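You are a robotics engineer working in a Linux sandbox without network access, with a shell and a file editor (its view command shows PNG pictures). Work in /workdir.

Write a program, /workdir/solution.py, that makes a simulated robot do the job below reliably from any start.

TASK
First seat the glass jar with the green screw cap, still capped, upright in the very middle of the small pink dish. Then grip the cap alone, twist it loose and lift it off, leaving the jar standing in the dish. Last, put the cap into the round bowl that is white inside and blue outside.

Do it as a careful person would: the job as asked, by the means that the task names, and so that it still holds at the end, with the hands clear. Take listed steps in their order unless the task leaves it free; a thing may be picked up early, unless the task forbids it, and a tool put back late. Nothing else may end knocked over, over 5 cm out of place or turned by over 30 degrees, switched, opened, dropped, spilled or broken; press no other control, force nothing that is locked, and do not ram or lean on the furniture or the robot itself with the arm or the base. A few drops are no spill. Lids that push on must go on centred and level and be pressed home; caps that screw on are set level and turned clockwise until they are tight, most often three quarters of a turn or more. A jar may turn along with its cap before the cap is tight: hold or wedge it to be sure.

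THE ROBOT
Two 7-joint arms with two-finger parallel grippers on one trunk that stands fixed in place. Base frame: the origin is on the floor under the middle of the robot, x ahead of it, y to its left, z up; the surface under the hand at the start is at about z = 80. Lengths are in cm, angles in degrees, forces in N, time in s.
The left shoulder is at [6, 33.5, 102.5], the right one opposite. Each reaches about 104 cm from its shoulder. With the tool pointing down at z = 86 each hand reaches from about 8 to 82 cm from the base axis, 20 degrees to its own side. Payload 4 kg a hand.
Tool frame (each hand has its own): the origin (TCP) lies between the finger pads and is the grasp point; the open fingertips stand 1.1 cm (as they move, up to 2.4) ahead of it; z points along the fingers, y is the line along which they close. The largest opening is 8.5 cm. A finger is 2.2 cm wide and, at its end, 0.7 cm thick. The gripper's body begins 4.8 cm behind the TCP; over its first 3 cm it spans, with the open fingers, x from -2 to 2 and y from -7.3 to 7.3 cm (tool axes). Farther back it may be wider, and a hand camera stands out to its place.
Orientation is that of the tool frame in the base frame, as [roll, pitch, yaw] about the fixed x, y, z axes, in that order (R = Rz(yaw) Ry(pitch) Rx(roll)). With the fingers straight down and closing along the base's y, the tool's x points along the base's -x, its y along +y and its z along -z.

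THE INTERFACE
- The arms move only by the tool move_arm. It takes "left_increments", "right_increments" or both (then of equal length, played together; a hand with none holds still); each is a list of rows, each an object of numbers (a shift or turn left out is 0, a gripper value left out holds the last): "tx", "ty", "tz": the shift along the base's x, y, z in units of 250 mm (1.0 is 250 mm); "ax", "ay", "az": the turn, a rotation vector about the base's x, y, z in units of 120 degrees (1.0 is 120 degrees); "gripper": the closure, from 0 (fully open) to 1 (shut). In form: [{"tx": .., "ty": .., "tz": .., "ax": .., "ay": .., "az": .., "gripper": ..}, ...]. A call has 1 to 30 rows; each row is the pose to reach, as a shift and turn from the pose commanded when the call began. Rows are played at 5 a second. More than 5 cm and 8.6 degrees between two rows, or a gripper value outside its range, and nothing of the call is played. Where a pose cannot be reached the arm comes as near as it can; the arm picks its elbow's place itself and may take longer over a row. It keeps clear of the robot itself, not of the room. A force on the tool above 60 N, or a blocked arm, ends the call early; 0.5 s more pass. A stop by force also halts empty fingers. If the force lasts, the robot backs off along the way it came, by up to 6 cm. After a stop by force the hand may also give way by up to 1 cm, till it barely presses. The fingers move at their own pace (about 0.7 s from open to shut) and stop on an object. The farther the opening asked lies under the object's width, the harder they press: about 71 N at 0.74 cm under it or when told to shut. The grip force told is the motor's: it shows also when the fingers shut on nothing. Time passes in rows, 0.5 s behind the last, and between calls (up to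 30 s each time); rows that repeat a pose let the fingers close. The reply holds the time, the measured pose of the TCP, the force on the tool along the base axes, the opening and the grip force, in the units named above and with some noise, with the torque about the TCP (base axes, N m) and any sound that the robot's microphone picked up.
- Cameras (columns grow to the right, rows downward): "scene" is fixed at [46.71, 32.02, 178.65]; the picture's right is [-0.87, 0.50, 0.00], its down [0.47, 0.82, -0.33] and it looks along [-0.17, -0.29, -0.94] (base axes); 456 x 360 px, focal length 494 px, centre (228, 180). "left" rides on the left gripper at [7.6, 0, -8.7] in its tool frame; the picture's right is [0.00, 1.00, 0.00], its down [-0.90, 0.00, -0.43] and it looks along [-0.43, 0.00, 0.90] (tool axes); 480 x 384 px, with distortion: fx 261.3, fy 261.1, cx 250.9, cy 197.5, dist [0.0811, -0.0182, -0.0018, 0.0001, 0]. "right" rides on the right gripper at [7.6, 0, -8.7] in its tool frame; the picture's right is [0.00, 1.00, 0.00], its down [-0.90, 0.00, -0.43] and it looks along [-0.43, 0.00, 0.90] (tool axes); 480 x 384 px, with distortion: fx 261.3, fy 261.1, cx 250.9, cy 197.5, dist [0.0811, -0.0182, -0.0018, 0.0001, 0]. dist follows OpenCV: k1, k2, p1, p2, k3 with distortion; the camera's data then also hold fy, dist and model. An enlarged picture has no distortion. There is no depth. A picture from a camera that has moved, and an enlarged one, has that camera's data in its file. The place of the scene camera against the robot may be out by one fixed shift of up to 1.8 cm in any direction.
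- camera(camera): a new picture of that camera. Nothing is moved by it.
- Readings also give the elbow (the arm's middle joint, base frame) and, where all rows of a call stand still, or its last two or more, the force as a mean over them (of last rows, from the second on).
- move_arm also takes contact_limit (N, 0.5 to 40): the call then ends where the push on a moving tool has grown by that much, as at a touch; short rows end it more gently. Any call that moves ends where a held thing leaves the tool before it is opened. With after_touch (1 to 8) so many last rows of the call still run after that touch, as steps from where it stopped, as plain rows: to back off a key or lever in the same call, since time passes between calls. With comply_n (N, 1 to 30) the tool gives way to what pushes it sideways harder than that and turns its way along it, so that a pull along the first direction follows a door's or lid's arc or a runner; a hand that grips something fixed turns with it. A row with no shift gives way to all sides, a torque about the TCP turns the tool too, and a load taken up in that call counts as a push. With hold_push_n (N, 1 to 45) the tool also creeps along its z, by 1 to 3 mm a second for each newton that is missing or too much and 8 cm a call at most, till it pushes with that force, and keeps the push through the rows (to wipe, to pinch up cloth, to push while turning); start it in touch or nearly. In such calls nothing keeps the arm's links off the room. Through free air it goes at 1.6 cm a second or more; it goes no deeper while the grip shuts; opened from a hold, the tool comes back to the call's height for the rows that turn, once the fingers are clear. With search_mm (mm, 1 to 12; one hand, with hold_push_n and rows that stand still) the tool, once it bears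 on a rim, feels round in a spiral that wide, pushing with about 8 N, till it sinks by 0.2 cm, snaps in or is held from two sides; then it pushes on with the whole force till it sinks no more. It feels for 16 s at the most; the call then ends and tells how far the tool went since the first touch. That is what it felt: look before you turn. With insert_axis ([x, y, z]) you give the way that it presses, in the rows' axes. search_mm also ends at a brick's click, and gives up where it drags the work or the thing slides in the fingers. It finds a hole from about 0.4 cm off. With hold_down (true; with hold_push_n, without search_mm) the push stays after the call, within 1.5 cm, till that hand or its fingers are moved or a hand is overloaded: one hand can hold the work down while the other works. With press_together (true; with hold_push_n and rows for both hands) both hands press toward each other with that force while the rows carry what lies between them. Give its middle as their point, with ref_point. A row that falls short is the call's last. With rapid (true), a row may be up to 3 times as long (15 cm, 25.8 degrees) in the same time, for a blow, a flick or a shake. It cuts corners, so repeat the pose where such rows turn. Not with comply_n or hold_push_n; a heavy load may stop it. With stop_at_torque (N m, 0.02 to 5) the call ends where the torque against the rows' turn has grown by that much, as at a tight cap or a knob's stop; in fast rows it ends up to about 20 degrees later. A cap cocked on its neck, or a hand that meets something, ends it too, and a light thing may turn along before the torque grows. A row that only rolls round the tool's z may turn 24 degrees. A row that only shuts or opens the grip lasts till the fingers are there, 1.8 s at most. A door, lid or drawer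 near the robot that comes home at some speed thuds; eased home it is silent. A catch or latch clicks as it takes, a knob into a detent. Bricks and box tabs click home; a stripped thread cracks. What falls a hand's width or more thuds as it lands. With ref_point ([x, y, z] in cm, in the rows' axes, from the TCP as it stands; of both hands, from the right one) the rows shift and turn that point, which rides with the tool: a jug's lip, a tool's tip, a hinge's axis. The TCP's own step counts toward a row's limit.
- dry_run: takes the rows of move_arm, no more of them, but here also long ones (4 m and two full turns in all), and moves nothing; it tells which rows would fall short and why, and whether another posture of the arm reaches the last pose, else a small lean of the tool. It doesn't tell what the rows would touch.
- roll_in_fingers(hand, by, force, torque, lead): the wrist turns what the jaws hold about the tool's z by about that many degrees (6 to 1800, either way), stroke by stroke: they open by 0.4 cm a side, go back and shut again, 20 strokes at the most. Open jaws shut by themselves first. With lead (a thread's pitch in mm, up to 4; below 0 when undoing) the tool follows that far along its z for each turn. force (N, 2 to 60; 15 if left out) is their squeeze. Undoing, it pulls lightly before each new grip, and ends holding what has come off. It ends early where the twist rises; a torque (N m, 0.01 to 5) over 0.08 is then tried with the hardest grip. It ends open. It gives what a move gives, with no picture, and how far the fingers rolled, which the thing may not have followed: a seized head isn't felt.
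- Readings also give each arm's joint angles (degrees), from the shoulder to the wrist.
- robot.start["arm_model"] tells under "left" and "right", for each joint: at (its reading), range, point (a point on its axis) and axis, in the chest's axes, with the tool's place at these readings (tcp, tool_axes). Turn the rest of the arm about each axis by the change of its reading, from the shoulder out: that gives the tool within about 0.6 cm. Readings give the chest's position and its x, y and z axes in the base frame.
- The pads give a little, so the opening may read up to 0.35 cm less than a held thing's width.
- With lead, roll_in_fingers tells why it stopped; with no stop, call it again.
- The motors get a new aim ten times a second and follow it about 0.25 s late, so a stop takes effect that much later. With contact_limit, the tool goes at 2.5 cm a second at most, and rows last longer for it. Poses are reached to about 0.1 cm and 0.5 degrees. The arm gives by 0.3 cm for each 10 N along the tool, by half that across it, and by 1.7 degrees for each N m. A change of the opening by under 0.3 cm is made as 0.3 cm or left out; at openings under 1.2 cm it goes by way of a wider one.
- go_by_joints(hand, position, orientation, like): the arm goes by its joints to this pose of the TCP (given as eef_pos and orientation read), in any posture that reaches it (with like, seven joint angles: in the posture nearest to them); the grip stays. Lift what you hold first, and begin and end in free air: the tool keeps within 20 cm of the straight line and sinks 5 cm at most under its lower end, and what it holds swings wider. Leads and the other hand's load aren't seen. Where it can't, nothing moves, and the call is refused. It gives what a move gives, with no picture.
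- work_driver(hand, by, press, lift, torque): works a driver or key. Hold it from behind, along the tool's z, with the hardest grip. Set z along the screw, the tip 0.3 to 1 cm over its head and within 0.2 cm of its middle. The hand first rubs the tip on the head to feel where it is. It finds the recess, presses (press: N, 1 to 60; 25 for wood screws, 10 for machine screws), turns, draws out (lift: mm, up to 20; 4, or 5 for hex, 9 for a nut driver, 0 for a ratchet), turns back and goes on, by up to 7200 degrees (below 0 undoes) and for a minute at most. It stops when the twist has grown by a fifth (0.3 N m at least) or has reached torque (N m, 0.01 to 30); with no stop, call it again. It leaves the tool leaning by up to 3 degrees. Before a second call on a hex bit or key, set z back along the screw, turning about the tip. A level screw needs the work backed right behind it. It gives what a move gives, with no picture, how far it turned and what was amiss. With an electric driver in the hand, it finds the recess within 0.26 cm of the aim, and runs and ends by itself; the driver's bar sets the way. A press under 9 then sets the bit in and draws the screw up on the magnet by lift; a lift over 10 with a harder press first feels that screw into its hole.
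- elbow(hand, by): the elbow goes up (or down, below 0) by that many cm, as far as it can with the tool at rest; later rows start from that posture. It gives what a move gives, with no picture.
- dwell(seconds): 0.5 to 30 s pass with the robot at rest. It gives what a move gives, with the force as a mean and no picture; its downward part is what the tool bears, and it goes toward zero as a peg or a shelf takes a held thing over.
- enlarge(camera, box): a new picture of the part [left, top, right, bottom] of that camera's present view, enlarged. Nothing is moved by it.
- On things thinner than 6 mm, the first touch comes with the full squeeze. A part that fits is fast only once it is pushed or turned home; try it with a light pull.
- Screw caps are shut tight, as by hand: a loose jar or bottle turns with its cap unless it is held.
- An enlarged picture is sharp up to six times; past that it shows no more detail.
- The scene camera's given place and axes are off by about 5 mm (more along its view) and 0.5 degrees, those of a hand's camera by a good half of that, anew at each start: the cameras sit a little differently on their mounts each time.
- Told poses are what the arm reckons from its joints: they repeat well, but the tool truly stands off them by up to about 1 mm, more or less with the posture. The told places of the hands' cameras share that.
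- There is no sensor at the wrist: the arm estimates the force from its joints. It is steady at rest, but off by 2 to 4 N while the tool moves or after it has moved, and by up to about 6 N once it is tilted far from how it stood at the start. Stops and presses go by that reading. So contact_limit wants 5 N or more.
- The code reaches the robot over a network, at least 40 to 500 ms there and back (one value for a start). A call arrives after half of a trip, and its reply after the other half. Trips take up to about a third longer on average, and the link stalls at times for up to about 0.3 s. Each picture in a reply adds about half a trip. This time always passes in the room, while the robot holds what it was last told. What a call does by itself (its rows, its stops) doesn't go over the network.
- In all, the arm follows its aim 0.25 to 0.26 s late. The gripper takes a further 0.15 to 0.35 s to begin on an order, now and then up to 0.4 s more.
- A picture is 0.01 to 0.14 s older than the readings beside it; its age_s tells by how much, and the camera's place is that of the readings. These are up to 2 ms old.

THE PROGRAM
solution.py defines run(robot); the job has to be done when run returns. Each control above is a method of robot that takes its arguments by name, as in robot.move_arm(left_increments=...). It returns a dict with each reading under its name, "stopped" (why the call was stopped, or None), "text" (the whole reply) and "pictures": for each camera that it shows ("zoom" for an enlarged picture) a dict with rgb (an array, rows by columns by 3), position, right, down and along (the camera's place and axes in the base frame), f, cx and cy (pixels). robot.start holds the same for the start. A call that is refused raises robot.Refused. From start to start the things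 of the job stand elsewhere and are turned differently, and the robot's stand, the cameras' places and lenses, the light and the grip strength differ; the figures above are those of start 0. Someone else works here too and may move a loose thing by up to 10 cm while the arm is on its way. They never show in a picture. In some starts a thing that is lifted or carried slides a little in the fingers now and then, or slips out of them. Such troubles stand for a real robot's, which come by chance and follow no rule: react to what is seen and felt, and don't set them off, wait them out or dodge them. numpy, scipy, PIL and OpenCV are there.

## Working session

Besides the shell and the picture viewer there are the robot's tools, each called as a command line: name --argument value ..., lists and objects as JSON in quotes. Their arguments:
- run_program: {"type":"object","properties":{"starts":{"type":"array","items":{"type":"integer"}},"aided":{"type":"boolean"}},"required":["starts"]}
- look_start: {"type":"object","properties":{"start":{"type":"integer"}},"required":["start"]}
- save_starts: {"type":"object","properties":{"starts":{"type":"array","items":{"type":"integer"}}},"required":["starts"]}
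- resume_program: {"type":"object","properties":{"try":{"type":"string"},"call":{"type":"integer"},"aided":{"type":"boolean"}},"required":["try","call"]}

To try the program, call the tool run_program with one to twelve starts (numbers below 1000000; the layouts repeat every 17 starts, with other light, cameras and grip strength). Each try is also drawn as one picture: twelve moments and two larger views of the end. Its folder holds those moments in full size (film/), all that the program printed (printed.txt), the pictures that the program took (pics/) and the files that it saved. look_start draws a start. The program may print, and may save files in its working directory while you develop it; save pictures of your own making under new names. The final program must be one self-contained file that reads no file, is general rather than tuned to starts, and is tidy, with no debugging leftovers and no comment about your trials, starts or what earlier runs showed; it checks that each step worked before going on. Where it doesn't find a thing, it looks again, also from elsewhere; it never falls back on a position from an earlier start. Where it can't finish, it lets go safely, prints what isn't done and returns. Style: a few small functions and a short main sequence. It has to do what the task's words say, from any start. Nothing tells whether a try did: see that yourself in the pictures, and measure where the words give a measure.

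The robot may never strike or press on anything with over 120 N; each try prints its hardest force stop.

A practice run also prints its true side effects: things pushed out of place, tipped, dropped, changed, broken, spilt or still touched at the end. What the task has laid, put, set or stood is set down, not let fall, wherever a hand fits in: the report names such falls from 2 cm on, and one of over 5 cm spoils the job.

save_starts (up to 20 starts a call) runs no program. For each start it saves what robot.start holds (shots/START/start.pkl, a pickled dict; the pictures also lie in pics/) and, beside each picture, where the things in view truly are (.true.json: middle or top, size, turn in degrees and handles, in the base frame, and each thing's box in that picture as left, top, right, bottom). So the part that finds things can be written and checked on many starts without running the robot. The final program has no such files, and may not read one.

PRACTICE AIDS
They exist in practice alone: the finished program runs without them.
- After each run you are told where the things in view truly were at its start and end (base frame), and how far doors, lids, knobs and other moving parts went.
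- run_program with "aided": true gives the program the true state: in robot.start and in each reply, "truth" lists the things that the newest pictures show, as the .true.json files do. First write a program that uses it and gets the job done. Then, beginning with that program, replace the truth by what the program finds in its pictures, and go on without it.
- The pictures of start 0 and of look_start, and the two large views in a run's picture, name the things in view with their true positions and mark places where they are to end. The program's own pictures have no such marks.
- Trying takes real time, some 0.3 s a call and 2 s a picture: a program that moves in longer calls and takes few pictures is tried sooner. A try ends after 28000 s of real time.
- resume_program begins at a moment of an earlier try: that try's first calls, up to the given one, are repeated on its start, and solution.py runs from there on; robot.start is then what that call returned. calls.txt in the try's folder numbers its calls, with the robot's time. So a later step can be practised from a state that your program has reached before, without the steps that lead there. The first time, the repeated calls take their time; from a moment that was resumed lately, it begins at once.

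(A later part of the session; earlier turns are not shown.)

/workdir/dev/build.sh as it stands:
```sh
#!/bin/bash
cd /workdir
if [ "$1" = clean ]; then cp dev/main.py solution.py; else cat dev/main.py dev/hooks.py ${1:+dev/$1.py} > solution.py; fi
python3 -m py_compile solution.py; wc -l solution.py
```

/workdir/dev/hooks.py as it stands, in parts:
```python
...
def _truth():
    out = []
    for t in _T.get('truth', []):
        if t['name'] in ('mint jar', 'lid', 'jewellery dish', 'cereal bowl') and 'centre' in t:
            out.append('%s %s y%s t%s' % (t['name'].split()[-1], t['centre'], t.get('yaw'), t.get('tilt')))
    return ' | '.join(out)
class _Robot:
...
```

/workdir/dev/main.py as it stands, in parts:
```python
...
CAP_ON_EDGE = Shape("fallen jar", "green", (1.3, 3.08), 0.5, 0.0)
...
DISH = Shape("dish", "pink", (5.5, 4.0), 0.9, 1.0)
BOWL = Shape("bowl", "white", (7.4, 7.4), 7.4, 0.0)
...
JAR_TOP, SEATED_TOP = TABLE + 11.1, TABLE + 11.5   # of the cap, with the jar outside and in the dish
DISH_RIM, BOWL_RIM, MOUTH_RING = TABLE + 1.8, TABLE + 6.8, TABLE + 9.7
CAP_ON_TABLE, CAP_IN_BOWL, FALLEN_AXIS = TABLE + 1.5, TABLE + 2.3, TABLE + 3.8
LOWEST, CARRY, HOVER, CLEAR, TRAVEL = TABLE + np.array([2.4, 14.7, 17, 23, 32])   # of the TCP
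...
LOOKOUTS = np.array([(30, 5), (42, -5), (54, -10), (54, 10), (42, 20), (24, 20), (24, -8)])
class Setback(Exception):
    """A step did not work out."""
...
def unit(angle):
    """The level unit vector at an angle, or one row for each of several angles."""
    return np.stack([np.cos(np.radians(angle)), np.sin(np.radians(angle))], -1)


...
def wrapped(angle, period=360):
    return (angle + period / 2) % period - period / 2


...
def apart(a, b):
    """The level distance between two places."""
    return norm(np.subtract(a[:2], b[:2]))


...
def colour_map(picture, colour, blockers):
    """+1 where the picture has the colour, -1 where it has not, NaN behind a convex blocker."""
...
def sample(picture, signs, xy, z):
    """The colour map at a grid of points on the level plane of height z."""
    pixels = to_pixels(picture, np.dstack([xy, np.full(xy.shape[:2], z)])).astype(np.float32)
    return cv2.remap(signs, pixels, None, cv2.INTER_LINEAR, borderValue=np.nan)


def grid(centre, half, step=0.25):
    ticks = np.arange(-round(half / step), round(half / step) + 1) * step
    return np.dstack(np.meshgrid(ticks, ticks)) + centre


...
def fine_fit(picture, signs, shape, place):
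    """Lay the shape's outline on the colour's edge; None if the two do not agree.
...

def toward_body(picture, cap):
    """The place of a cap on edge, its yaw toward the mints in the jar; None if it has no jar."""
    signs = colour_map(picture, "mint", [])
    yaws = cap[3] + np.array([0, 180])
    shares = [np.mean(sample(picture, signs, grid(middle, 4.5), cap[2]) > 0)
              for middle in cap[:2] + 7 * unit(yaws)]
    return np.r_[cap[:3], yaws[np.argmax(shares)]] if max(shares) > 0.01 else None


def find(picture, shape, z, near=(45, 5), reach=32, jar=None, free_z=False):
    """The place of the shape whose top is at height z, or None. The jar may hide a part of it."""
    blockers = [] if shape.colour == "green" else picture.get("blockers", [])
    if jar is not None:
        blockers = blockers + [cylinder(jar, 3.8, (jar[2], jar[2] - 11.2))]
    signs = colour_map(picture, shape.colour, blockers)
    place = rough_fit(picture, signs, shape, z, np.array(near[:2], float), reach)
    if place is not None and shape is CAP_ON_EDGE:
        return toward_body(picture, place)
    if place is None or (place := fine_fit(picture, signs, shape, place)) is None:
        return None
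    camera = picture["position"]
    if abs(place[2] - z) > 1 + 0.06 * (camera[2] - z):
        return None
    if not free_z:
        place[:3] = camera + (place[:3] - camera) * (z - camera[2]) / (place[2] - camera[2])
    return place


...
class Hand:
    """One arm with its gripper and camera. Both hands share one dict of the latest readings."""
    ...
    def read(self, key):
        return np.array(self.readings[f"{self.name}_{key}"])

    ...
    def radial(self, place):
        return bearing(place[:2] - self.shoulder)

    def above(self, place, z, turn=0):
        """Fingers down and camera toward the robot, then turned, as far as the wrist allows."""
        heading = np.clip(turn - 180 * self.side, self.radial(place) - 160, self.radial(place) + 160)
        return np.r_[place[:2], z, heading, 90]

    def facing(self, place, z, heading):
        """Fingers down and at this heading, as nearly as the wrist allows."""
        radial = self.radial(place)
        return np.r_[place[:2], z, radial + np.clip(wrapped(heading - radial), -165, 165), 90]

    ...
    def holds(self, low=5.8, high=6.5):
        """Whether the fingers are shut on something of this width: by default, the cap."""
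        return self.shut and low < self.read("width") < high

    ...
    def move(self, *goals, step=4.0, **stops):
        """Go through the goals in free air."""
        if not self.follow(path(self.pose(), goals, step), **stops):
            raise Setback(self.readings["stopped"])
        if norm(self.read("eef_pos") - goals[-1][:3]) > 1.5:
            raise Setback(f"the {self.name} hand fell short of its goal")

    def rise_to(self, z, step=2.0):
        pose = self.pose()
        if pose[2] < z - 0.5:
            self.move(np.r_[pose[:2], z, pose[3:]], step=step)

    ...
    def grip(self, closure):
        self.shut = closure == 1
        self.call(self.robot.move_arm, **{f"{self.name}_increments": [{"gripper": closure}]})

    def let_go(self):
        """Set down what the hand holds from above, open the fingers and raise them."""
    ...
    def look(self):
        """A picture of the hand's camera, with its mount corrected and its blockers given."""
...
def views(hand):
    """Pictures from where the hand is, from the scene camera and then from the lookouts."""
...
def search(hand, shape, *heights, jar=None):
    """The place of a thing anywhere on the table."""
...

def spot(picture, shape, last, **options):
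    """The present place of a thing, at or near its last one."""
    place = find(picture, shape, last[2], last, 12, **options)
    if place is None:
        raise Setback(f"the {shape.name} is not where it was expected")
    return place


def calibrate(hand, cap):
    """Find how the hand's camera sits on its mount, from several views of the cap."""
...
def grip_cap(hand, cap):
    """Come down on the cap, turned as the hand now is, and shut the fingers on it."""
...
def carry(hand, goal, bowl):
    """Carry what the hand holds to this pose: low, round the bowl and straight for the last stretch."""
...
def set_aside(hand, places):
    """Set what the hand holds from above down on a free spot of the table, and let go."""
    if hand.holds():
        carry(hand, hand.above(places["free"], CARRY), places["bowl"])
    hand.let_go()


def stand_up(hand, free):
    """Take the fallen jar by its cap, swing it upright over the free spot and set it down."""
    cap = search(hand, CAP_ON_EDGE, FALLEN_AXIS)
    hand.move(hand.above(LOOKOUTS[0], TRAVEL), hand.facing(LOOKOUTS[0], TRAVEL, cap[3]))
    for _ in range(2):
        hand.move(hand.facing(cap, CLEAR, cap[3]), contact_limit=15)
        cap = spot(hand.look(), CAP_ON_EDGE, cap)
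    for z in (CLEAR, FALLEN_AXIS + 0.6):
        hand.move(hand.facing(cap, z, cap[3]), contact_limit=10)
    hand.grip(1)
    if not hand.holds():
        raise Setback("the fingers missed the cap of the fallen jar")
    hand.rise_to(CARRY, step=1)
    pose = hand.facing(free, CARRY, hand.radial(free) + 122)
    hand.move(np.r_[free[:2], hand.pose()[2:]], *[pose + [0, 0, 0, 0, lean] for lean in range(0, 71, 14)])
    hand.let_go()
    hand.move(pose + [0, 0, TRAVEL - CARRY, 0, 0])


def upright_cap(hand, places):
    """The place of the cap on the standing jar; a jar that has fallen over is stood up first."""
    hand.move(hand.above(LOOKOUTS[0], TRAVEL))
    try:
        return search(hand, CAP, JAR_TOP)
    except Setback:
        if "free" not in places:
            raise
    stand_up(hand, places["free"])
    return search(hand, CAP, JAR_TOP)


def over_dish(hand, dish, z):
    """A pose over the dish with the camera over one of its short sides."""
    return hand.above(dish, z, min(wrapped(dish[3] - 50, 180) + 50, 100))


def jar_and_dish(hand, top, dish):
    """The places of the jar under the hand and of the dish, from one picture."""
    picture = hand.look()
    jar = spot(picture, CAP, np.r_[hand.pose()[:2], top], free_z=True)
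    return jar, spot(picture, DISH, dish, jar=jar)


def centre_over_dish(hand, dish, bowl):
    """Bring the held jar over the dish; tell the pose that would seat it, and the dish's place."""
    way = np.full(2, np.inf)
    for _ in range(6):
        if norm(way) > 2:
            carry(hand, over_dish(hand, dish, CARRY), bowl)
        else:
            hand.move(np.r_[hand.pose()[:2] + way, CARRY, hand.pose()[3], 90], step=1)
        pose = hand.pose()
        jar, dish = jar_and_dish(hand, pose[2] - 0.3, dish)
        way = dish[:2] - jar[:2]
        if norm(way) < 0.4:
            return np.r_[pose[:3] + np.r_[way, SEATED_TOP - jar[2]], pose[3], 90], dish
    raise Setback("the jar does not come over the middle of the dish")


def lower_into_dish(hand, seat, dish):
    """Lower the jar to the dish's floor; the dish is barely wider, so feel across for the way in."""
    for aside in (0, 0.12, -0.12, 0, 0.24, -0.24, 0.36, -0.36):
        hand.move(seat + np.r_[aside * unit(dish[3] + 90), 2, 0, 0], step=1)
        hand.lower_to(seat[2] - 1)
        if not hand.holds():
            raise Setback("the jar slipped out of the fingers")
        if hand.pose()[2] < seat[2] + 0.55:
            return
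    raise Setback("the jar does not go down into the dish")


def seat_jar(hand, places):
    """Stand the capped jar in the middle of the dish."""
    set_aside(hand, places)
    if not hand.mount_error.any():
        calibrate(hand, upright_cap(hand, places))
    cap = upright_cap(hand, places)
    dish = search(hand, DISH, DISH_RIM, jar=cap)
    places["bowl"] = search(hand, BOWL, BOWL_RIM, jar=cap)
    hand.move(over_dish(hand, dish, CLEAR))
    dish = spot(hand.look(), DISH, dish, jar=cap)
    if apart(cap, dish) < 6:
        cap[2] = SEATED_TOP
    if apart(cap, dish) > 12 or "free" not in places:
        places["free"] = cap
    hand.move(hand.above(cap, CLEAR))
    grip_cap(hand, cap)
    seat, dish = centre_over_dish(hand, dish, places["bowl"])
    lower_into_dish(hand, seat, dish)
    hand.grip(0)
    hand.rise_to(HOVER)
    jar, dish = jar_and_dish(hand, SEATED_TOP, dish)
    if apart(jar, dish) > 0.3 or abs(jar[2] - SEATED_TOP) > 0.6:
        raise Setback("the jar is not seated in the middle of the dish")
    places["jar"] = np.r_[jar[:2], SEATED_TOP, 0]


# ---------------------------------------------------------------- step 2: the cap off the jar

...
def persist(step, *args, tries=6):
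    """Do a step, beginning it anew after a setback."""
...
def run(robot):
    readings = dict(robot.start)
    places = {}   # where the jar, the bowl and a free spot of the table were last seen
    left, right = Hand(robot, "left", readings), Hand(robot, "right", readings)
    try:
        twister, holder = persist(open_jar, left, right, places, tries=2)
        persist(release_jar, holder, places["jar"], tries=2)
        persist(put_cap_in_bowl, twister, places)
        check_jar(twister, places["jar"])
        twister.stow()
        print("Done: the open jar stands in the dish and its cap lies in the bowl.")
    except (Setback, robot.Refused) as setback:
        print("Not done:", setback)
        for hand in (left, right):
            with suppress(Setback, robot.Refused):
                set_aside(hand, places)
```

View /workdir/dev/a.png

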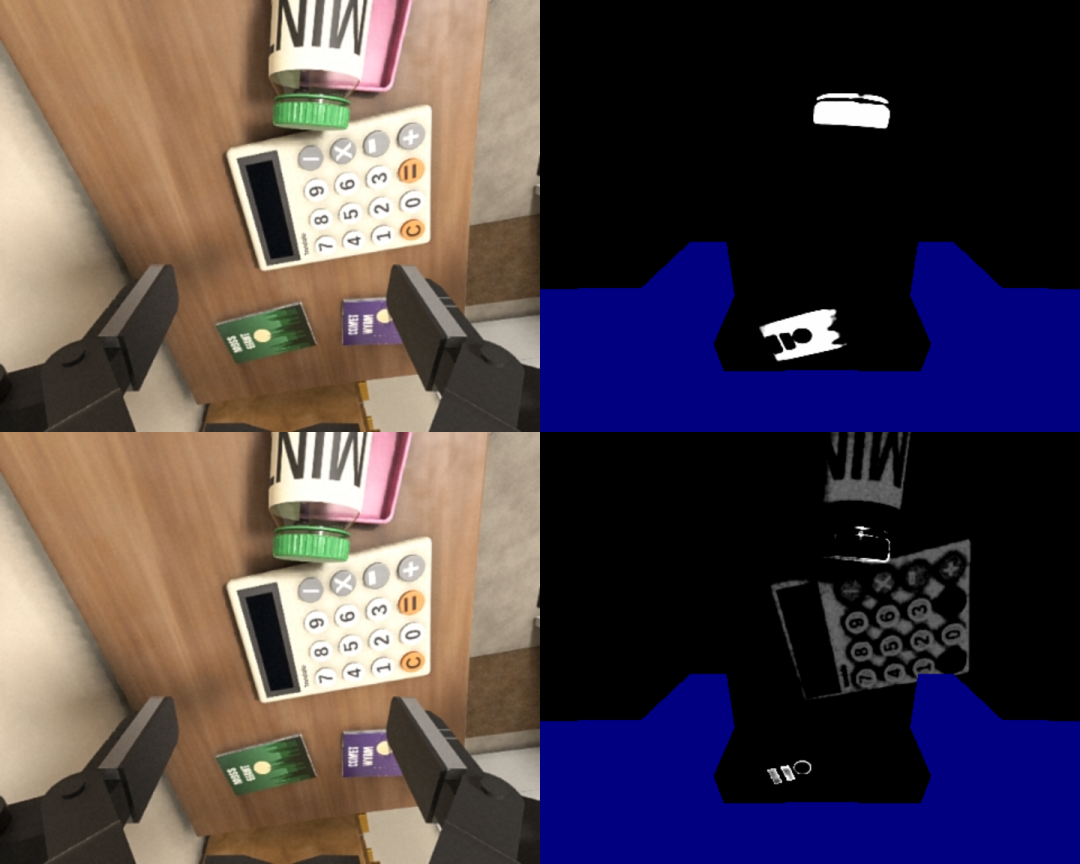

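```bash
cd /workdir; python3 - <<'E'
s=open('dev/main.py').read()
def rep(a,b,n=1):
    global s
    assert s.count(a)==n,(s.count(a),a)
    s=s.replace(a,b)
def cut(a,b):
    global s
    i=s.index(a); j=s.index(b,i); s=s[:i]+s[j:]
cut('def toward_body(','def find(picture')
rep('''    if place is not None and shape is CAP_ON_EDGE:
        return toward_body(picture, place)
    if place is None or (place := fine_fit(picture, signs, shape, place)) is None:
''','''    if place is None or shape is CAP_ON_EDGE:
        return place
    place = fine_fit(picture, signs, shape, place)
    if place is None:
''')
rep('''def spot(picture, shape, last''','''def search_fallen_cap(hand):
    """The place of the cap when the jar lies on its side, its yaw toward the mints in the jar."""
    for picture in views(hand):
        cap = find(picture, CAP_ON_EDGE, FALLEN_AXIS)
        if cap is not None:
            mint, yaws = colour_map(picture, "mint", []), cap[3] + np.array([0, 180])
            shares = [np.mean(sample(picture, mint, grid(middle, 4.5), cap[2]) > 0)
                      for middle in cap[:2] + 7 * unit(yaws)]
            if max(shares) > 0.01:
                return np.r_[cap[:3], yaws[np.argmax(shares)]]
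    raise Setback("the jar is not to be seen")


def spot(picture, shape, last''')
cut('def stand_up(','def upright_cap(')
rep('def upright_cap(','''def stand_up(hand, free):
    """Take the fallen jar by its cap, swing it upright over the free spot and set it down."""
    hand.move(hand.above(LOOKOUTS[0], TRAVEL))
    cap = search_fallen_cap(hand)
    hand.move(hand.facing(LOOKOUTS[0], TRAVEL, cap[3]))
    for _ in range(2):
        hand.move(hand.facing(cap, CLEAR, cap[3]), contact_limit=15)
        seen = spot(hand.look(), CAP_ON_EDGE, cap)
        cap = np.r_[seen[:3], cap[3] + wrapped(seen[3] - cap[3], 180)]
    for z in (CLEAR, FALLEN_AXIS + 0.6):
        hand.move(hand.facing(cap, z, cap[3]), contact_limit=10)
    hand.grip(1)
    if not hand.holds():
        raise Setback("the fingers missed the cap of the fallen jar")
    hand.rise_to(CARRY, step=1)
    heading = hand.radial(free) + 122
    pose = hand.facing(free[:2] - 3.5 * unit(heading), CARRY, heading)
    hand.move(np.r_[pose[:3], hand.pose()[3:]], *[pose + [0, 0, 0, 0, lean] for lean in range(0, 71, 14)])
    hand.let_go()   # this near to upright, the jar rocks onto its foot
    hand.move(pose + [0, 0, TRAVEL - CARRY, 0, 0])


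def upright_cap(''')
cut('def seat_jar(','# ---------------------------------------------------------------- step 2')
rep('# ---------------------------------------------------------------- step 2','''def seated(hand, places):
    """Whether the jar under the hand stands in the middle of the dish; if so, its place is noted."""
    with suppress(Setback):
        jar, places["dish"] = jar_and_dish(hand, SEATED_TOP, places["dish"])
        if apart(jar, places["dish"]) < 0.3 and abs(jar[2] - SEATED_TOP) < 0.6:
            places["jar"] = np.r_[jar[:2], SEATED_TOP, 0]
    return "jar" in places


def seat_jar(hand, places):
    """Stand the capped jar in the middle of the dish."""
    was_seated = places.pop("jar", None) is not None
    set_aside(hand, places)
    if not hand.mount_error.any():
        calibrate(hand, upright_cap(hand, places))
    cap = upright_cap(hand, places)
    if "dish" in places and apart(cap, places["dish"]) < 11:
        hand.move(over_dish(hand, np.r_[cap[:3], places["dish"][3]], HOVER))
        if was_seated and seated(hand, places):
            return
        grip_cap(hand, cap)   # it may lean on the rim, so it goes back onto the table first
        set_aside(hand, places)
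        cap = upright_cap(hand, places)
    places.setdefault("free", cap)
    dish = search(hand, DISH, DISH_RIM, jar=cap)
    places["bowl"] = search(hand, BOWL, BOWL_RIM, jar=cap)
    hand.move(over_dish(hand, dish, CLEAR))
    places["dish"] = spot(hand.look(), DISH, dish, jar=cap)
    hand.move(hand.above(cap, CLEAR))
    grip_cap(hand, cap)
    lower_into_dish(hand, centre_over_dish(hand, places), places["dish"])
    hand.grip(0)
    hand.rise_to(HOVER)
    if not seated(hand, places):
        raise Setback("the jar is not seated in the middle of the dish")


# ---------------------------------------------------------------- step 2''')
cut('def centre_over_dish(','def lower_into_dish(')
rep('def lower_into_dish(','''def centre_over_dish(hand, places):
    """Bring the held jar over the dish and tell the pose that would seat it."""
    way = np.full(2, np.inf)
    for _ in range(6):
        if norm(way) > 2:
            carry(hand, over_dish(hand, places["dish"], CARRY), places["bowl"])
        else:
            hand.move(np.r_[hand.pose()[:2] + way, CARRY, hand.pose()[3], 90], step=1)
        pose = hand.pose()
        jar, places["dish"] = jar_and_dish(hand, pose[2] - 0.3, places["dish"])
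        way = places["dish"][:2] - jar[:2]
        if norm(way) < 0.4:
            return np.r_[pose[:3] + np.r_[way, SEATED_TOP - jar[2]], pose[3], 90]
    raise Setback("the jar does not come over the middle of the dish")


def lower_into_dish(''')
rep("# where the jar, the bowl and a free spot of the table were last seen","# where the dish, the seated jar, the bowl and a free spot were last seen")
open('dev/main.py','w').write(s)
E
cat > dev/mkresume.py <<'E'
"""mkresume.py RUN: stage file that restores places and the calibration of that run, for seat_jar"""
import sys,re
L=open('/workdir/runs/%s/log.txt'%sys.argv[1]).read()
m=re.search(r'mount \[(.*?)\] \[(.*?)\]',L); mount=[float(x) for x in m[1].split()]+[float(x)*0.0174533 for x in m[2].split()]
g=lambda k:[float(x) for x in re.findall(r'find %s [\d.]+ -> \[(.*?)\]'%k,L)[0].split()]
open('/workdir/dev/stage4.py','w').write(f'''
def run(robot):
    robot = _Robot(robot); readings = dict(robot.start); left = Hand(robot, 'left', readings)
    left.mount_error = np.array({mount})
    places = dict(free=np.array({g('cap')}), dish=np.array({g('dish')}), bowl=np.array({g('bowl')}))
    try: persist(seat_jar, left, places, tries=2)
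    except Exception: print(_tb.format_exc()[-500:])
    print(_truth())
''')
E
grep -n "dwel" runs/022_start{3,10,12,7}/log.txt runs/023_start{2,13,10}/log.txt | cut -c1-60; python3 dev/mkresume.py 022_start10; dev/build.sh stage4
```

```text
runs/022_start3/log.txt:69:  #43 dwel r 0 t 86.5 [25.62, -37
runs/022_start3/log.txt:112:  #68 dwel r 0 t 119.7 [25.62, -
runs/022_start10/log.txt:70:  #44 dwel r 0 t 83.9 [25.51, -3
runs/022_start12/log.txt:68:  #43 dwel r 0 t 84.0 [25.57, -3
runs/022_start7/log.txt:70:  #45 dwel r 0 t 93.8 [25.52, -37
runs/023_start2/log.txt:69:  #43 dwel r 0 t 78.2 [25.61, -37
runs/023_start13/log.txt:68:  #43 dwel r 0 t 87.3 [25.55, -3
runs/023_start10/log.txt:70:  #44 dwel r 0 t 81.8 [25.51, -3
830 solution.py
```

resume_program --try "runs/022_start10" --call 46 --aided true

```text
start 10: the program ran to its end; ended at 200 s after 66 calls; force stops 0; side effects: none; picture: runs/024_start10/film.png
truly, at the start (base frame, cm): mint jar middle [49.2, 0.2, 85.4], turned 129.0 degrees; jewellery dish top [32.8, 21.0, 80.3], turned -94.0 degrees; lid middle [49.2, 0.2, 90.4], turned 129.0 degrees; cereal bowl top [57.4, -15.3, 80.8], turned 9.0 degrees; jewellery dish middle [32.8, 21.0, 80.9], turned -94.0 degrees; calculator divide key middle [43.7, 32.9, 82.4], slid to -0.0 (shut 0.0, open 0.2); calculator times key middle [40.5, 32.9, 82.4], slid to -0.0 (shut 0.0, open 0.2); calculator minus key middle [37.3, 32.9, 82.4], slid to -0.0 (shut 0.0, open 0.2); calculator plus key middle [34.1, 32.9, 82.4], slid to -0.0 (shut 0.0, open 0.2); arcade game left button middle [38.5, -32.0, 88.2], slid to -0.0 (shut 0.0, open 0.3); calculator nine key middle [43.7, 36.3, 82.4], slid to -0.0 (shut 0.0, open 0.2); calculator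 six key middle [40.5, 36.3, 82.4], slid to -0.0 (shut 0.0, open 0.2); arcade game middle [47.5, -42.0, 101.3], turned -90.0 degrees; calculator three key middle [37.3, 36.3, 82.4], slid to -0.0 (shut 0.0, open 0.2); calculator equals key middle [34.1, 36.3, 82.4], slid to -0.0 (shut 0.0, open 0.2); calculator middle [42.0, 38.0, 81.1], turned -90.0 degrees
truly, at the end (base frame, cm): mint jar middle [32.5, 21.1, 85.8], turned 43.0 degrees; lid middle [32.5, 21.1, 90.8], turned 43.0 degrees; cereal bowl top [57.4, -15.3, 80.8], turned 9.0 degrees; jewellery dish middle [32.6, 21.1, 80.9], turned -94.0 degrees; calculator plus key middle [34.1, 32.9, 82.4], slid to -0.0 (shut 0.0, open 0.2); calculator minus key middle [37.3, 32.9, 82.4], slid to -0.0 (shut 0.0, open 0.2); calculator times key middle [40.5, 32.9, 82.4], slid to -0.0 (shut 0.0, open 0.2); calculator equals key middle [34.1, 36.3, 82.4], slid to -0.0 (shut 0.0, open 0.2); calculator three key middle [37.3, 36.3, 82.4], slid to -0.0 (shut 0.0, open 0.2); calculator divide key middle [43.7, 32.9, 82.4], slid to -0.0 (shut 0.0, open 0.2); calculator six key middle [40.5, 36.3, 82.4], slid to -0.0 (shut 0.0, open 0.2); calculator zero key middle [34.1, 39.7, 82.4], slid to -0.0 (shut 0.0, open 0.2); calculator nine key middle [43.7, 36.3, 82.4], slid to -0.0 (shut 0.0, open 0.2); calculator two key middle [37.3, 39.7, 82.4], slid to -0.0 (shut 0.0, open 0.2); calculator middle [42.0, 38.0, 81.1], turned -90.0 degrees; calculator five key middle [40.5, 39.7, 82.4], slid to -0.0 (shut 0.0, open 0.2)
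truly, parts that move: calculator divide key slides from 0 (shut) to 2 (open) mm: -0 at the start, -0 to -0 on the way, -0 at the end; calculator times key slides from 0 (shut) to 2 (open) mm: -0 at the start, -0 to -0 on the way, -0 at the end; calculator minus key slides from 0 (shut) to 2 (open) mm: -0 at the start, -0 to -0 on the way, -0 at the end; calculator plus key slides from 0 (shut) to 2 (open) mm: -0 at the start, -0 to -0 on the way, -0 at the end; arcade game left button slides from 0 (shut) to 3 (open) mm: -0 at the start, -0 to -0 on the way, -0 at the end; calculator nine key slides from 0 (shut) to 2 (open) mm: -0 at the start, -0 to -0 on the way, -0 at the end; calculator six key slides from 0 (shut) to 2 (open) mm: -0 at the start, -0 to -0 on the way, -0 at the end; calculator three key slides from 0 (shut) to 2 (open) mm: -0 at the start, -0 to -0 on the way, -0 at the end
jar [32.5, 21.1, 85.8] y43.0 t0 | lid [32.5, 21.1, 90.8] y43.0 t0 | dish [32.6, 21.1, 80.9] y-94.0 t0
```

```bash
cd /workdir; cat dev/build.sh; wc -l dev/main.py; sed -n 1,400p dev/main.py
```

```text
#!/bin/bash
cd /workdir
if [ "$1" = clean ]; then cp dev/main.py solution.py; else cat dev/main.py dev/hooks.py ${1:+dev/$1.py} > solution.py; fi
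python3 -m py_compile solution.py; wc -l solution.py
770 dev/main.py
"""Seat the capped jar in the pink dish, twist its cap off and put the cap into the bowl.

Lengths are in cm and angles in degrees, in the base frame. A thing's place is
[x, y, z of its top, yaw]. A hand's pose is [x, y, z, heading, dip]: the fingers point along
the heading, dip degrees under level; when they point down, the camera is on the heading's side.
"""
from collections import namedtuple
from contextlib import suppress

import cv2
import numpy as np
from numpy.linalg import norm
from scipy.ndimage import binary_fill_holes
from scipy.spatial.transform import Rotation

# A thing's top is a rounded rectangle (half sizes, corner radius) over a side wall (depth).
Shape = namedtuple("Shape", "name colour half corner depth")
CAP = Shape("cap", "green", (3.08, 3.08), 3.08, 1.5)
CAP_AND_NECK = CAP._replace(depth=1.85)   # from the side, a green ring shows under the cap
CAP_ON_EDGE = Shape("fallen jar", "green", (1.3, 3.08), 0.5, 0.0)
MOUTH = Shape("open jar", "ringed in green", (2.62, 2.62), 2.62, 0.0)
DISH = Shape("dish", "pink", (5.5, 4.0), 0.9, 1.0)
BOWL = Shape("bowl", "white", (7.4, 7.4), 7.4, 0.0)

TABLE = 80.0
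JAR_TOP, SEATED_TOP = TABLE + 11.1, TABLE + 11.5   # of the cap, with the jar outside and in the dish
DISH_RIM, BOWL_RIM, MOUTH_RING = TABLE + 1.8, TABLE + 6.8, TABLE + 9.7
CAP_ON_TABLE, CAP_IN_BOWL, FALLEN_AXIS = TABLE + 1.5, TABLE + 2.3, TABLE + 3.8
LOWEST, CARRY, HOVER, CLEAR, TRAVEL = TABLE + np.array([2.4, 14.7, 17, 23, 32])   # of the TCP
WRIST = 31.0                                       # from the TCP back to the middle of the wrist
LOOKOUTS = np.array([(30, 5), (42, -5), (54, -10), (54, 10), (42, 20), (24, 20), (24, -8)])


class Setback(Exception):
    """A step did not work out."""


# ---------------------------------------------------------------- geometry

def unit(angle):
    """The level unit vector at an angle, or one row for each of several angles."""
    return np.stack([np.cos(np.radians(angle)), np.sin(np.radians(angle))], -1)


def bearing(vector):
    return np.degrees(np.arctan2(vector[..., 1], vector[..., 0]))


def wrapped(angle, period=360):
    return (angle + period / 2) % period - period / 2


def turned(points, angle):
    return points @ np.array([unit(angle), unit(angle + 90)])


def apart(a, b):
    """The level distance between two places."""
    return norm(np.subtract(a[:2], b[:2]))


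def cylinder(xy, radius, heights):
    return np.array([(*xy[:2] + radius * u, z) for u in unit(np.arange(0, 360, 15)) for z in heights])


def tool_rotation(pose):
    return Rotation.from_euler("xyz", [180, pose[4] - 90, pose[3]], degrees=True)


def along_fingers(pose, length):
    return np.add(pose, np.r_[tool_rotation(pose).apply([0, 0, length]), 0, 0])


def path(start, goals, step):
    """Poses at most step apart that lead through the goals, the wrist going straight."""
    wrists = [along_fingers(pose, -WRIST) for pose in (start, *goals)]
    poses = []
    for a, b in zip(wrists, wrists[1:]):
        length = norm((b - a)[:3]) + WRIST * np.radians(norm((b - a)[3:]))
        poses += list(np.linspace(a, b, int(length / step) + 2)[1:])
    return [along_fingers(pose, WRIST) for pose in poses]


# ---------------------------------------------------------------- finding a shape in a picture

def to_pixels(picture, points):
    """Column and row at which the picture shows these points."""
    rays = points - picture["position"]
    depth = np.maximum(rays @ picture["along"], 0.1)
    x, y = rays @ picture["right"] / depth, rays @ picture["down"] / depth
    k1, k2, p1, p2, k3 = picture.get("dist", np.zeros(5))
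    r2 = np.minimum(x * x + y * y, 2.0)
    scale = 1 + r2 * (k1 + r2 * (k2 + r2 * k3))
    u = x * scale + 2 * p1 * x * y + p2 * (r2 + 2 * x * x)
    v = y * scale + 2 * p2 * x * y + p1 * (r2 + 2 * y * y)
    return np.stack([picture["cx"] + picture["f"] * u,
                     picture["cy"] + picture.get("fy", picture["f"]) * v], -1)


def colour_map(picture, colour, blockers):
    """+1 where the picture has the colour, -1 where it has not, NaN behind a convex blocker."""
    rgb = cv2.GaussianBlur(picture["rgb"].astype(np.float32), (0, 0), 0.7) + 4
    red, green, blue = np.log(rgb).transpose(2, 0, 1)
    r, b = red - green, blue - green
    if "green" in colour:
        margins = [-0.22 - r, -0.13 - b, green - np.log(45)]
    elif colour == "mint":
        margins = [-0.01 - r, r + 0.3, -0.02 - b, green - np.median(green) - 0.2]
    elif colour == "pink":
        margins = [b + 0.02, r - 0.05, r + b - 0.14, r - b + 0.1, red - np.log(80)]
    else:
        margins = [0.38 - r + b, r - b + 0.2, 0.2 - abs(r + b), blue - np.median(blue) - 0.2]
    signs = np.clip(np.min(margins, axis=0) / 0.04, -1, 1).astype(np.float32)
    if colour == "pink":   # the dish's rim may shine white
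        glare = np.clip((rgb.min(2) - 200) / 20, -1, 1)
        signs = np.maximum(signs, np.minimum(glare, cv2.dilate(signs, np.ones((13, 13)))))
    if colour == "ringed in green":
        signs = np.where(binary_fill_holes(signs > 0), -signs, -1)
    for body in blockers:
        corners = np.clip(to_pixels(picture, body), -5000, 5000).astype(np.int32)
        cv2.fillConvexPoly(signs, cv2.convexHull(corners), np.nan)
    return signs


def sample(picture, signs, xy, z):
    """The colour map at a grid of points on the level plane of height z."""
    pixels = to_pixels(picture, np.dstack([xy, np.full(xy.shape[:2], z)])).astype(np.float32)
    return cv2.remap(signs, pixels, None, cv2.INTER_LINEAR, borderValue=np.nan)


def grid(centre, half, step=0.25):
    ticks = np.arange(-round(half / step), round(half / step) + 1) * step
    return np.dstack(np.meshgrid(ticks, ticks)) + centre


def core_point(shape, points):
    """Nearest points of the rectangle which, grown by the corner radius, is the shape."""
    limit = np.array(shape.half) - shape.corner
    return np.clip(points, -limit, limit)


def rough_fit(picture, signs, shape, z, near, reach):
    """The place at which the shape best covers its colour with none of it just around, or None."""
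    size = max(shape.half) + 3
    places = grid(near, reach + size)
    view = np.nan_to_num(np.fmin(sample(picture, signs, places, z),
                                 sample(picture, signs, places, z - shape.depth)))
    best_score, best = 1.0, None
    for yaw in range(0, 180, 180 if shape.half[0] == shape.half[1] else 6):
        local = turned(grid(0, size), -yaw)
        gap = norm(local - core_point(shape, local), axis=2) - shape.corner
        score = (cv2.filter2D(view, -1, np.float32(gap < 0))
                 - 3 * cv2.filter2D(np.maximum(view, 0), -1, np.float32(abs(gap - 0.9) < 0.7)))
        score[abs(places - near).max(2) > reach] = 0
        if score.max() > best_score:
            best_score, best = score.max(), np.r_[places.reshape(-1, 2)[score.argmax()], z, yaw]
    return best


def fine_fit(picture, signs, shape, place):
    """Lay the shape's outline on the colour's edge; None if the two do not agree.

    A round shape's height is fitted too, from its apparent size.
    """
    around = unit(np.arange(0, 360, 3.0)) * (np.array(shape.half) + 1.5)
    core = core_point(shape, around)
    outward = (around - core) / norm(around - core, axis=1, keepdims=True)
    camera = picture["position"]
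    pixel = norm(camera - place[:3]) / picture["f"]
    for reach in np.array([0.7, 0.5, 0.4, 0.25, 0.25]) + 2 * pixel:
        normal = turned(outward, place[3])
        arm = turned(core, place[3]) + shape.corner * normal
        overhang = ((place[:2] + arm - camera[:2]) * normal).sum(1) / (camera[2] - place[2])
        z = place[2] - shape.depth * (overhang < 0)   # facing the camera, the side wall's foot is the edge
        steps = np.linspace(-reach, reach, 31)[None, :, None] * normal[:, None]
        across = sample(picture, signs, place[:2] + arm[:, None] + steps, z[:, None])
        visible = np.isfinite(across[:, 11:]).all(1)   # well inside the outline it may be hidden
        edge = visible & (across > 0).any(1) & ~(across[:, 0] < 0) & (across[:, -1] < 0)
        if edge.sum() < 12:
            return None
        miss = shift = np.nan_to_num(across[edge], nan=1).mean(1) * reach
        lever = np.radians(arm[:, 0] * normal[:, 1] - arm[:, 1] * normal[:, 0])
        slopes = np.c_[normal, overhang * (shape is not DISH), lever][edge]
        for _ in range(6):
            weight = 1 / np.hypot(1, miss / (0.05 + pixel))
            change = np.linalg.lstsq(slopes * weight[:, None], shift * weight, rcond=1e-4)[0]
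            miss = shift - slopes @ change
        place = place + change
    agreeing = (abs(miss) < 0.03 * shape.half[0] + pixel).sum()
    global LAST; LAST = (int(agreeing), int(visible.sum()), place.round(2))
    return place if agreeing >= max(24 if shape is DISH else 34, 0.7 * visible.sum()) else None


def find(picture, shape, z, near=(45, 5), reach=32, jar=None, free_z=False):
    """The place of the shape whose top is at height z, or None. The jar may hide a part of it."""
    blockers = [] if shape.colour == "green" else picture.get("blockers", [])
    if jar is not None:
        blockers = blockers + [cylinder(jar, 3.8, (jar[2], jar[2] - 11.2))]
    signs = colour_map(picture, shape.colour, blockers)
    place = rough_fit(picture, signs, shape, z, np.array(near[:2], float), reach)
    if place is None or shape is CAP_ON_EDGE:
        return place
    place = fine_fit(picture, signs, shape, place)
    if place is None:
        return None
    camera = picture["position"]
    if abs(place[2] - z) > 1 + 0.06 * (camera[2] - z):
        return None
    if not free_z:
        place[:3] = camera + (place[:3] - camera) * (z - camera[2]) / (place[2] - camera[2])
    return place


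# ---------------------------------------------------------------- a hand

class Hand:
    """One arm with its gripper and camera. Both hands share one dict of the latest readings."""

    def __init__(self, robot, name, readings):
        self.robot, self.name, self.readings = robot, name, readings
        self.side = 1 if name == "left" else -1
        self.shoulder = np.array([6, 33.5 * self.side])
        self.free_azimuth = 25 if name == "left" else 55   # a free way from the shoulder to the table
        self.rest_azimuth = 25 if name == "left" else -12  # out of the other arm's way
        self.mount_error = np.zeros(6)                     # camera's shift and turn (radians), tool axes
        self.shut = False

    def read(self, key):
        return np.array(self.readings[f"{self.name}_{key}"])

    def rotation(self):
        return Rotation.from_euler("xyz", self.read("orientation"), degrees=True)

    def pose(self):
        """The measured pose, its heading wound up as far as the wrist is."""
        position, (x, y, z) = self.read("eef_pos"), self.rotation().as_matrix().T
        wound = self.radial(position) - self.side * self.read("joint angles")[6]
        heading = wound + wrapped(bearing(y) + 90 - wound)
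        return np.r_[position, heading, np.degrees(np.arctan2(-z[2], x[2]))]

    def radial(self, place):
        return bearing(place[:2] - self.shoulder)

    def above(self, place, z, turn=0):
        """Fingers down and camera toward the robot, then turned, as far as the wrist allows."""
        heading = np.clip(turn - 180 * self.side, self.radial(place) - 160, self.radial(place) + 160)
        return np.r_[place[:2], z, heading, 90]

    def facing(self, place, z, heading):
        """Fingers down and at this heading, as nearly as the wrist allows."""
        radial = self.radial(place)
        return np.r_[place[:2], z, radial + np.clip(wrapped(heading - radial), -165, 165), 90]

    def tucked(self, azimuth):
        return np.r_[self.shoulder + 20 * unit(azimuth), TRAVEL + 4, azimuth, 90]

    def levelled(self):
        return np.r_[self.shoulder + 48 * unit(self.free_azimuth), TRAVEL + 20, self.free_azimuth, 0]

    def holds(self, low=5.8, high=6.5):
        """Whether the fingers are shut on something of this width: by default, the cap."""
        return self.shut and low < self.read("width") < high

    def call(self, control, **arguments):
        """Use one of the robot's controls; True if it ran to its end."""
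        self.readings.update(control(**arguments))
        return not self.readings["stopped"]

    def play(self, rows, **stops):
        """Play rows of shift and rotation vector; True if they ran to their end."""
        rows = [dict(zip(("tx", "ty", "tz", "ax", "ay", "az"), row))
                for row in (np.array(rows) / [25, 25, 25, 120, 120, 120]).tolist()]
        return self.call(self.robot.move_arm, **{f"{self.name}_increments": rows}, **stops)

    def follow(self, poses, **stops):
        for first in range(0, len(poses), 20):
            position, undo = self.read("eef_pos"), self.rotation().inv()
            rows = [np.r_[pose[:3] - position, (tool_rotation(pose) * undo).as_rotvec(degrees=True)]
                    for pose in poses[first:first + 20]]
            if not self.play(rows, **stops):
                return False
        return True

    def move(self, *goals, step=4.0, **stops):
        """Go through the goals in free air."""
        if not self.follow(path(self.pose(), goals, step), **stops):
            raise Setback(self.readings["stopped"])
        if norm(self.read("eef_pos") - goals[-1][:3]) > 1.5:
            raise Setback(f"the {self.name} hand fell short of its goal")

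    def rise_to(self, z, step=2.0):
        pose = self.pose()
        if pose[2] < z - 0.5:
            self.move(np.r_[pose[:2], z, pose[3:]], step=step)

    def lower_to(self, z):
        """Go down gently, to this height or to a touch."""
        pose = self.pose()
        self.follow(path(pose, [np.r_[pose[:2], z, pose[3:]]], 0.35), contact_limit=7)

    def nudge(self, up, turn, rows, **stops):
        """Shift up and turn about the vertical from the commanded pose, whatever the load."""
        return self.play(np.linspace(0, [0, 0, up, 0, 0, turn], rows + 1)[1:], **stops)

    def grip(self, closure):
        self.shut = closure == 1
        self.call(self.robot.move_arm, **{f"{self.name}_increments": [{"gripper": closure}]})

    def let_go(self):
        """Set down what the hand holds from above, open the fingers and raise them."""
        if self.holds():
            self.lower_to(LOWEST)
        if self.shut:
            self.grip(0.15)
        self.rise_to(CLEAR)
        self.grip(0)

    def stow(self):
        """Draw back from the table and tuck the arm in on its own side, elbow up."""
        x, y, z, heading, dip = self.pose()
        if dip < 45:
            self.move(self.levelled())
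        else:
            self.move(np.r_[min(x, 25), y, max(z, TRAVEL), heading, dip], self.tucked(self.free_azimuth))
        self.swing(self.tucked(self.free_azimuth), -16, 99, 97)
        self.move(self.tucked(self.rest_azimuth))

    def swing(self, pose, lift, elbow, wrist):
        """Go by the joints to a pose at the free azimuth, with these bends of the arm."""
        if not self.call(self.robot.go_by_joints, hand=self.name, position=pose[:3].tolist(),
                         orientation=[180, pose[4] - 90, pose[3]],
                         like=[-self.side * self.free_azimuth, lift, 0, elbow, 0, wrist, 0]):
            raise Setback(self.readings["stopped"])

    def raise_elbow(self):
        self.call(self.robot.elbow, hand=self.name, by=15)

    def blockers(self):
        """Convex bodies, as points in the tool frame, that stand in the view of the hand's camera."""
        w = self.read("width") / 2
        parts = [(1.4, [(w - 0.15, 2.3), (w + 1.3, 2.3), (w - 0.15, -2.5), (w + 1.8, -2.5)]),
                 (2.1, [(w - 0.4, -1.6), (w + 3.8, -1.6), (1.0, -6.0), (7.5, -7.0)]),
                 (2.1, [(0, -4.4), (3, -4.4), (0, -8), (3, -8)])]
        fingers = [[(x, side * y, z) for y, z in outline for x in (-half, half)]
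                   for half, outline in parts for side in (-1, 1)]
        return fingers + [cylinder(np.zeros(2), 3.5, (0, 2.5))] * bool(self.holds())

    def look(self):
        """A picture of the hand's camera, with its mount corrected and its blockers given."""
        picture, rotation = dict(self.robot.camera(camera=self.name)["pictures"][self.name]), self.rotation()
        shift, turn = rotation.apply(self.mount_error.reshape(2, 3))
        picture["position"] = picture["position"] + shift
        for axis in ("right", "down", "along"):
            picture[axis] = Rotation.from_rotvec(turn).apply(np.array(picture[axis]))
        picture["blockers"] = [self.read("eef_pos") + rotation.apply(body) for body in self.blockers()]
        return picture


# ---------------------------------------------------------------- looking for things

def views(hand):
    """Pictures from where the hand is, from the scene camera and then from the lookouts."""
    yield hand.look()
    yield hand.robot.camera(camera="scene")["pictures"]["scene"]
    hand.rise_to(CLEAR)
    for lookout in LOOKOUTS:
        if apart(lookout, hand.shoulder) < 58:
            hand.move(hand.above(lookout, TRAVEL))
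            yield hand.look()


def search(hand, shape, *heights, jar=None):
    """The place of a thing anywhere on the table."""
    for picture in views(hand):
        for z in heights:
            place = find(picture, shape, z, jar=jar)
            if place is not None:
                return place
    raise Setback(f"the {shape.name} is not to be seen")


def search_fallen_cap(hand):
    """The place of the cap when the jar lies on its side, its yaw toward the mints in the jar."""
    for picture in views(hand):
        cap = find(picture, CAP_ON_EDGE, FALLEN_AXIS)
        if cap is not None:
            mint, yaws = colour_map(picture, "mint", []), cap[3] + np.array([0, 180])
            shares = [np.mean(sample(picture, mint, grid(middle, 4.5), cap[2]) > 0)
                      for middle in cap[:2] + 7 * unit(yaws)]
            if max(shares) > 0.01:
                return np.r_[cap[:3], yaws[np.argmax(shares)]]
    raise Setback("the jar is not to be seen")


def spot(picture, shape, last, **options):
    """The present place of a thing, at or near its last one."""
    place = find(picture, shape, last[2], last, 12, **options)
    if place is None:
        raise Setback(f"the {shape.name} is not where it was expected")
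    return place
```

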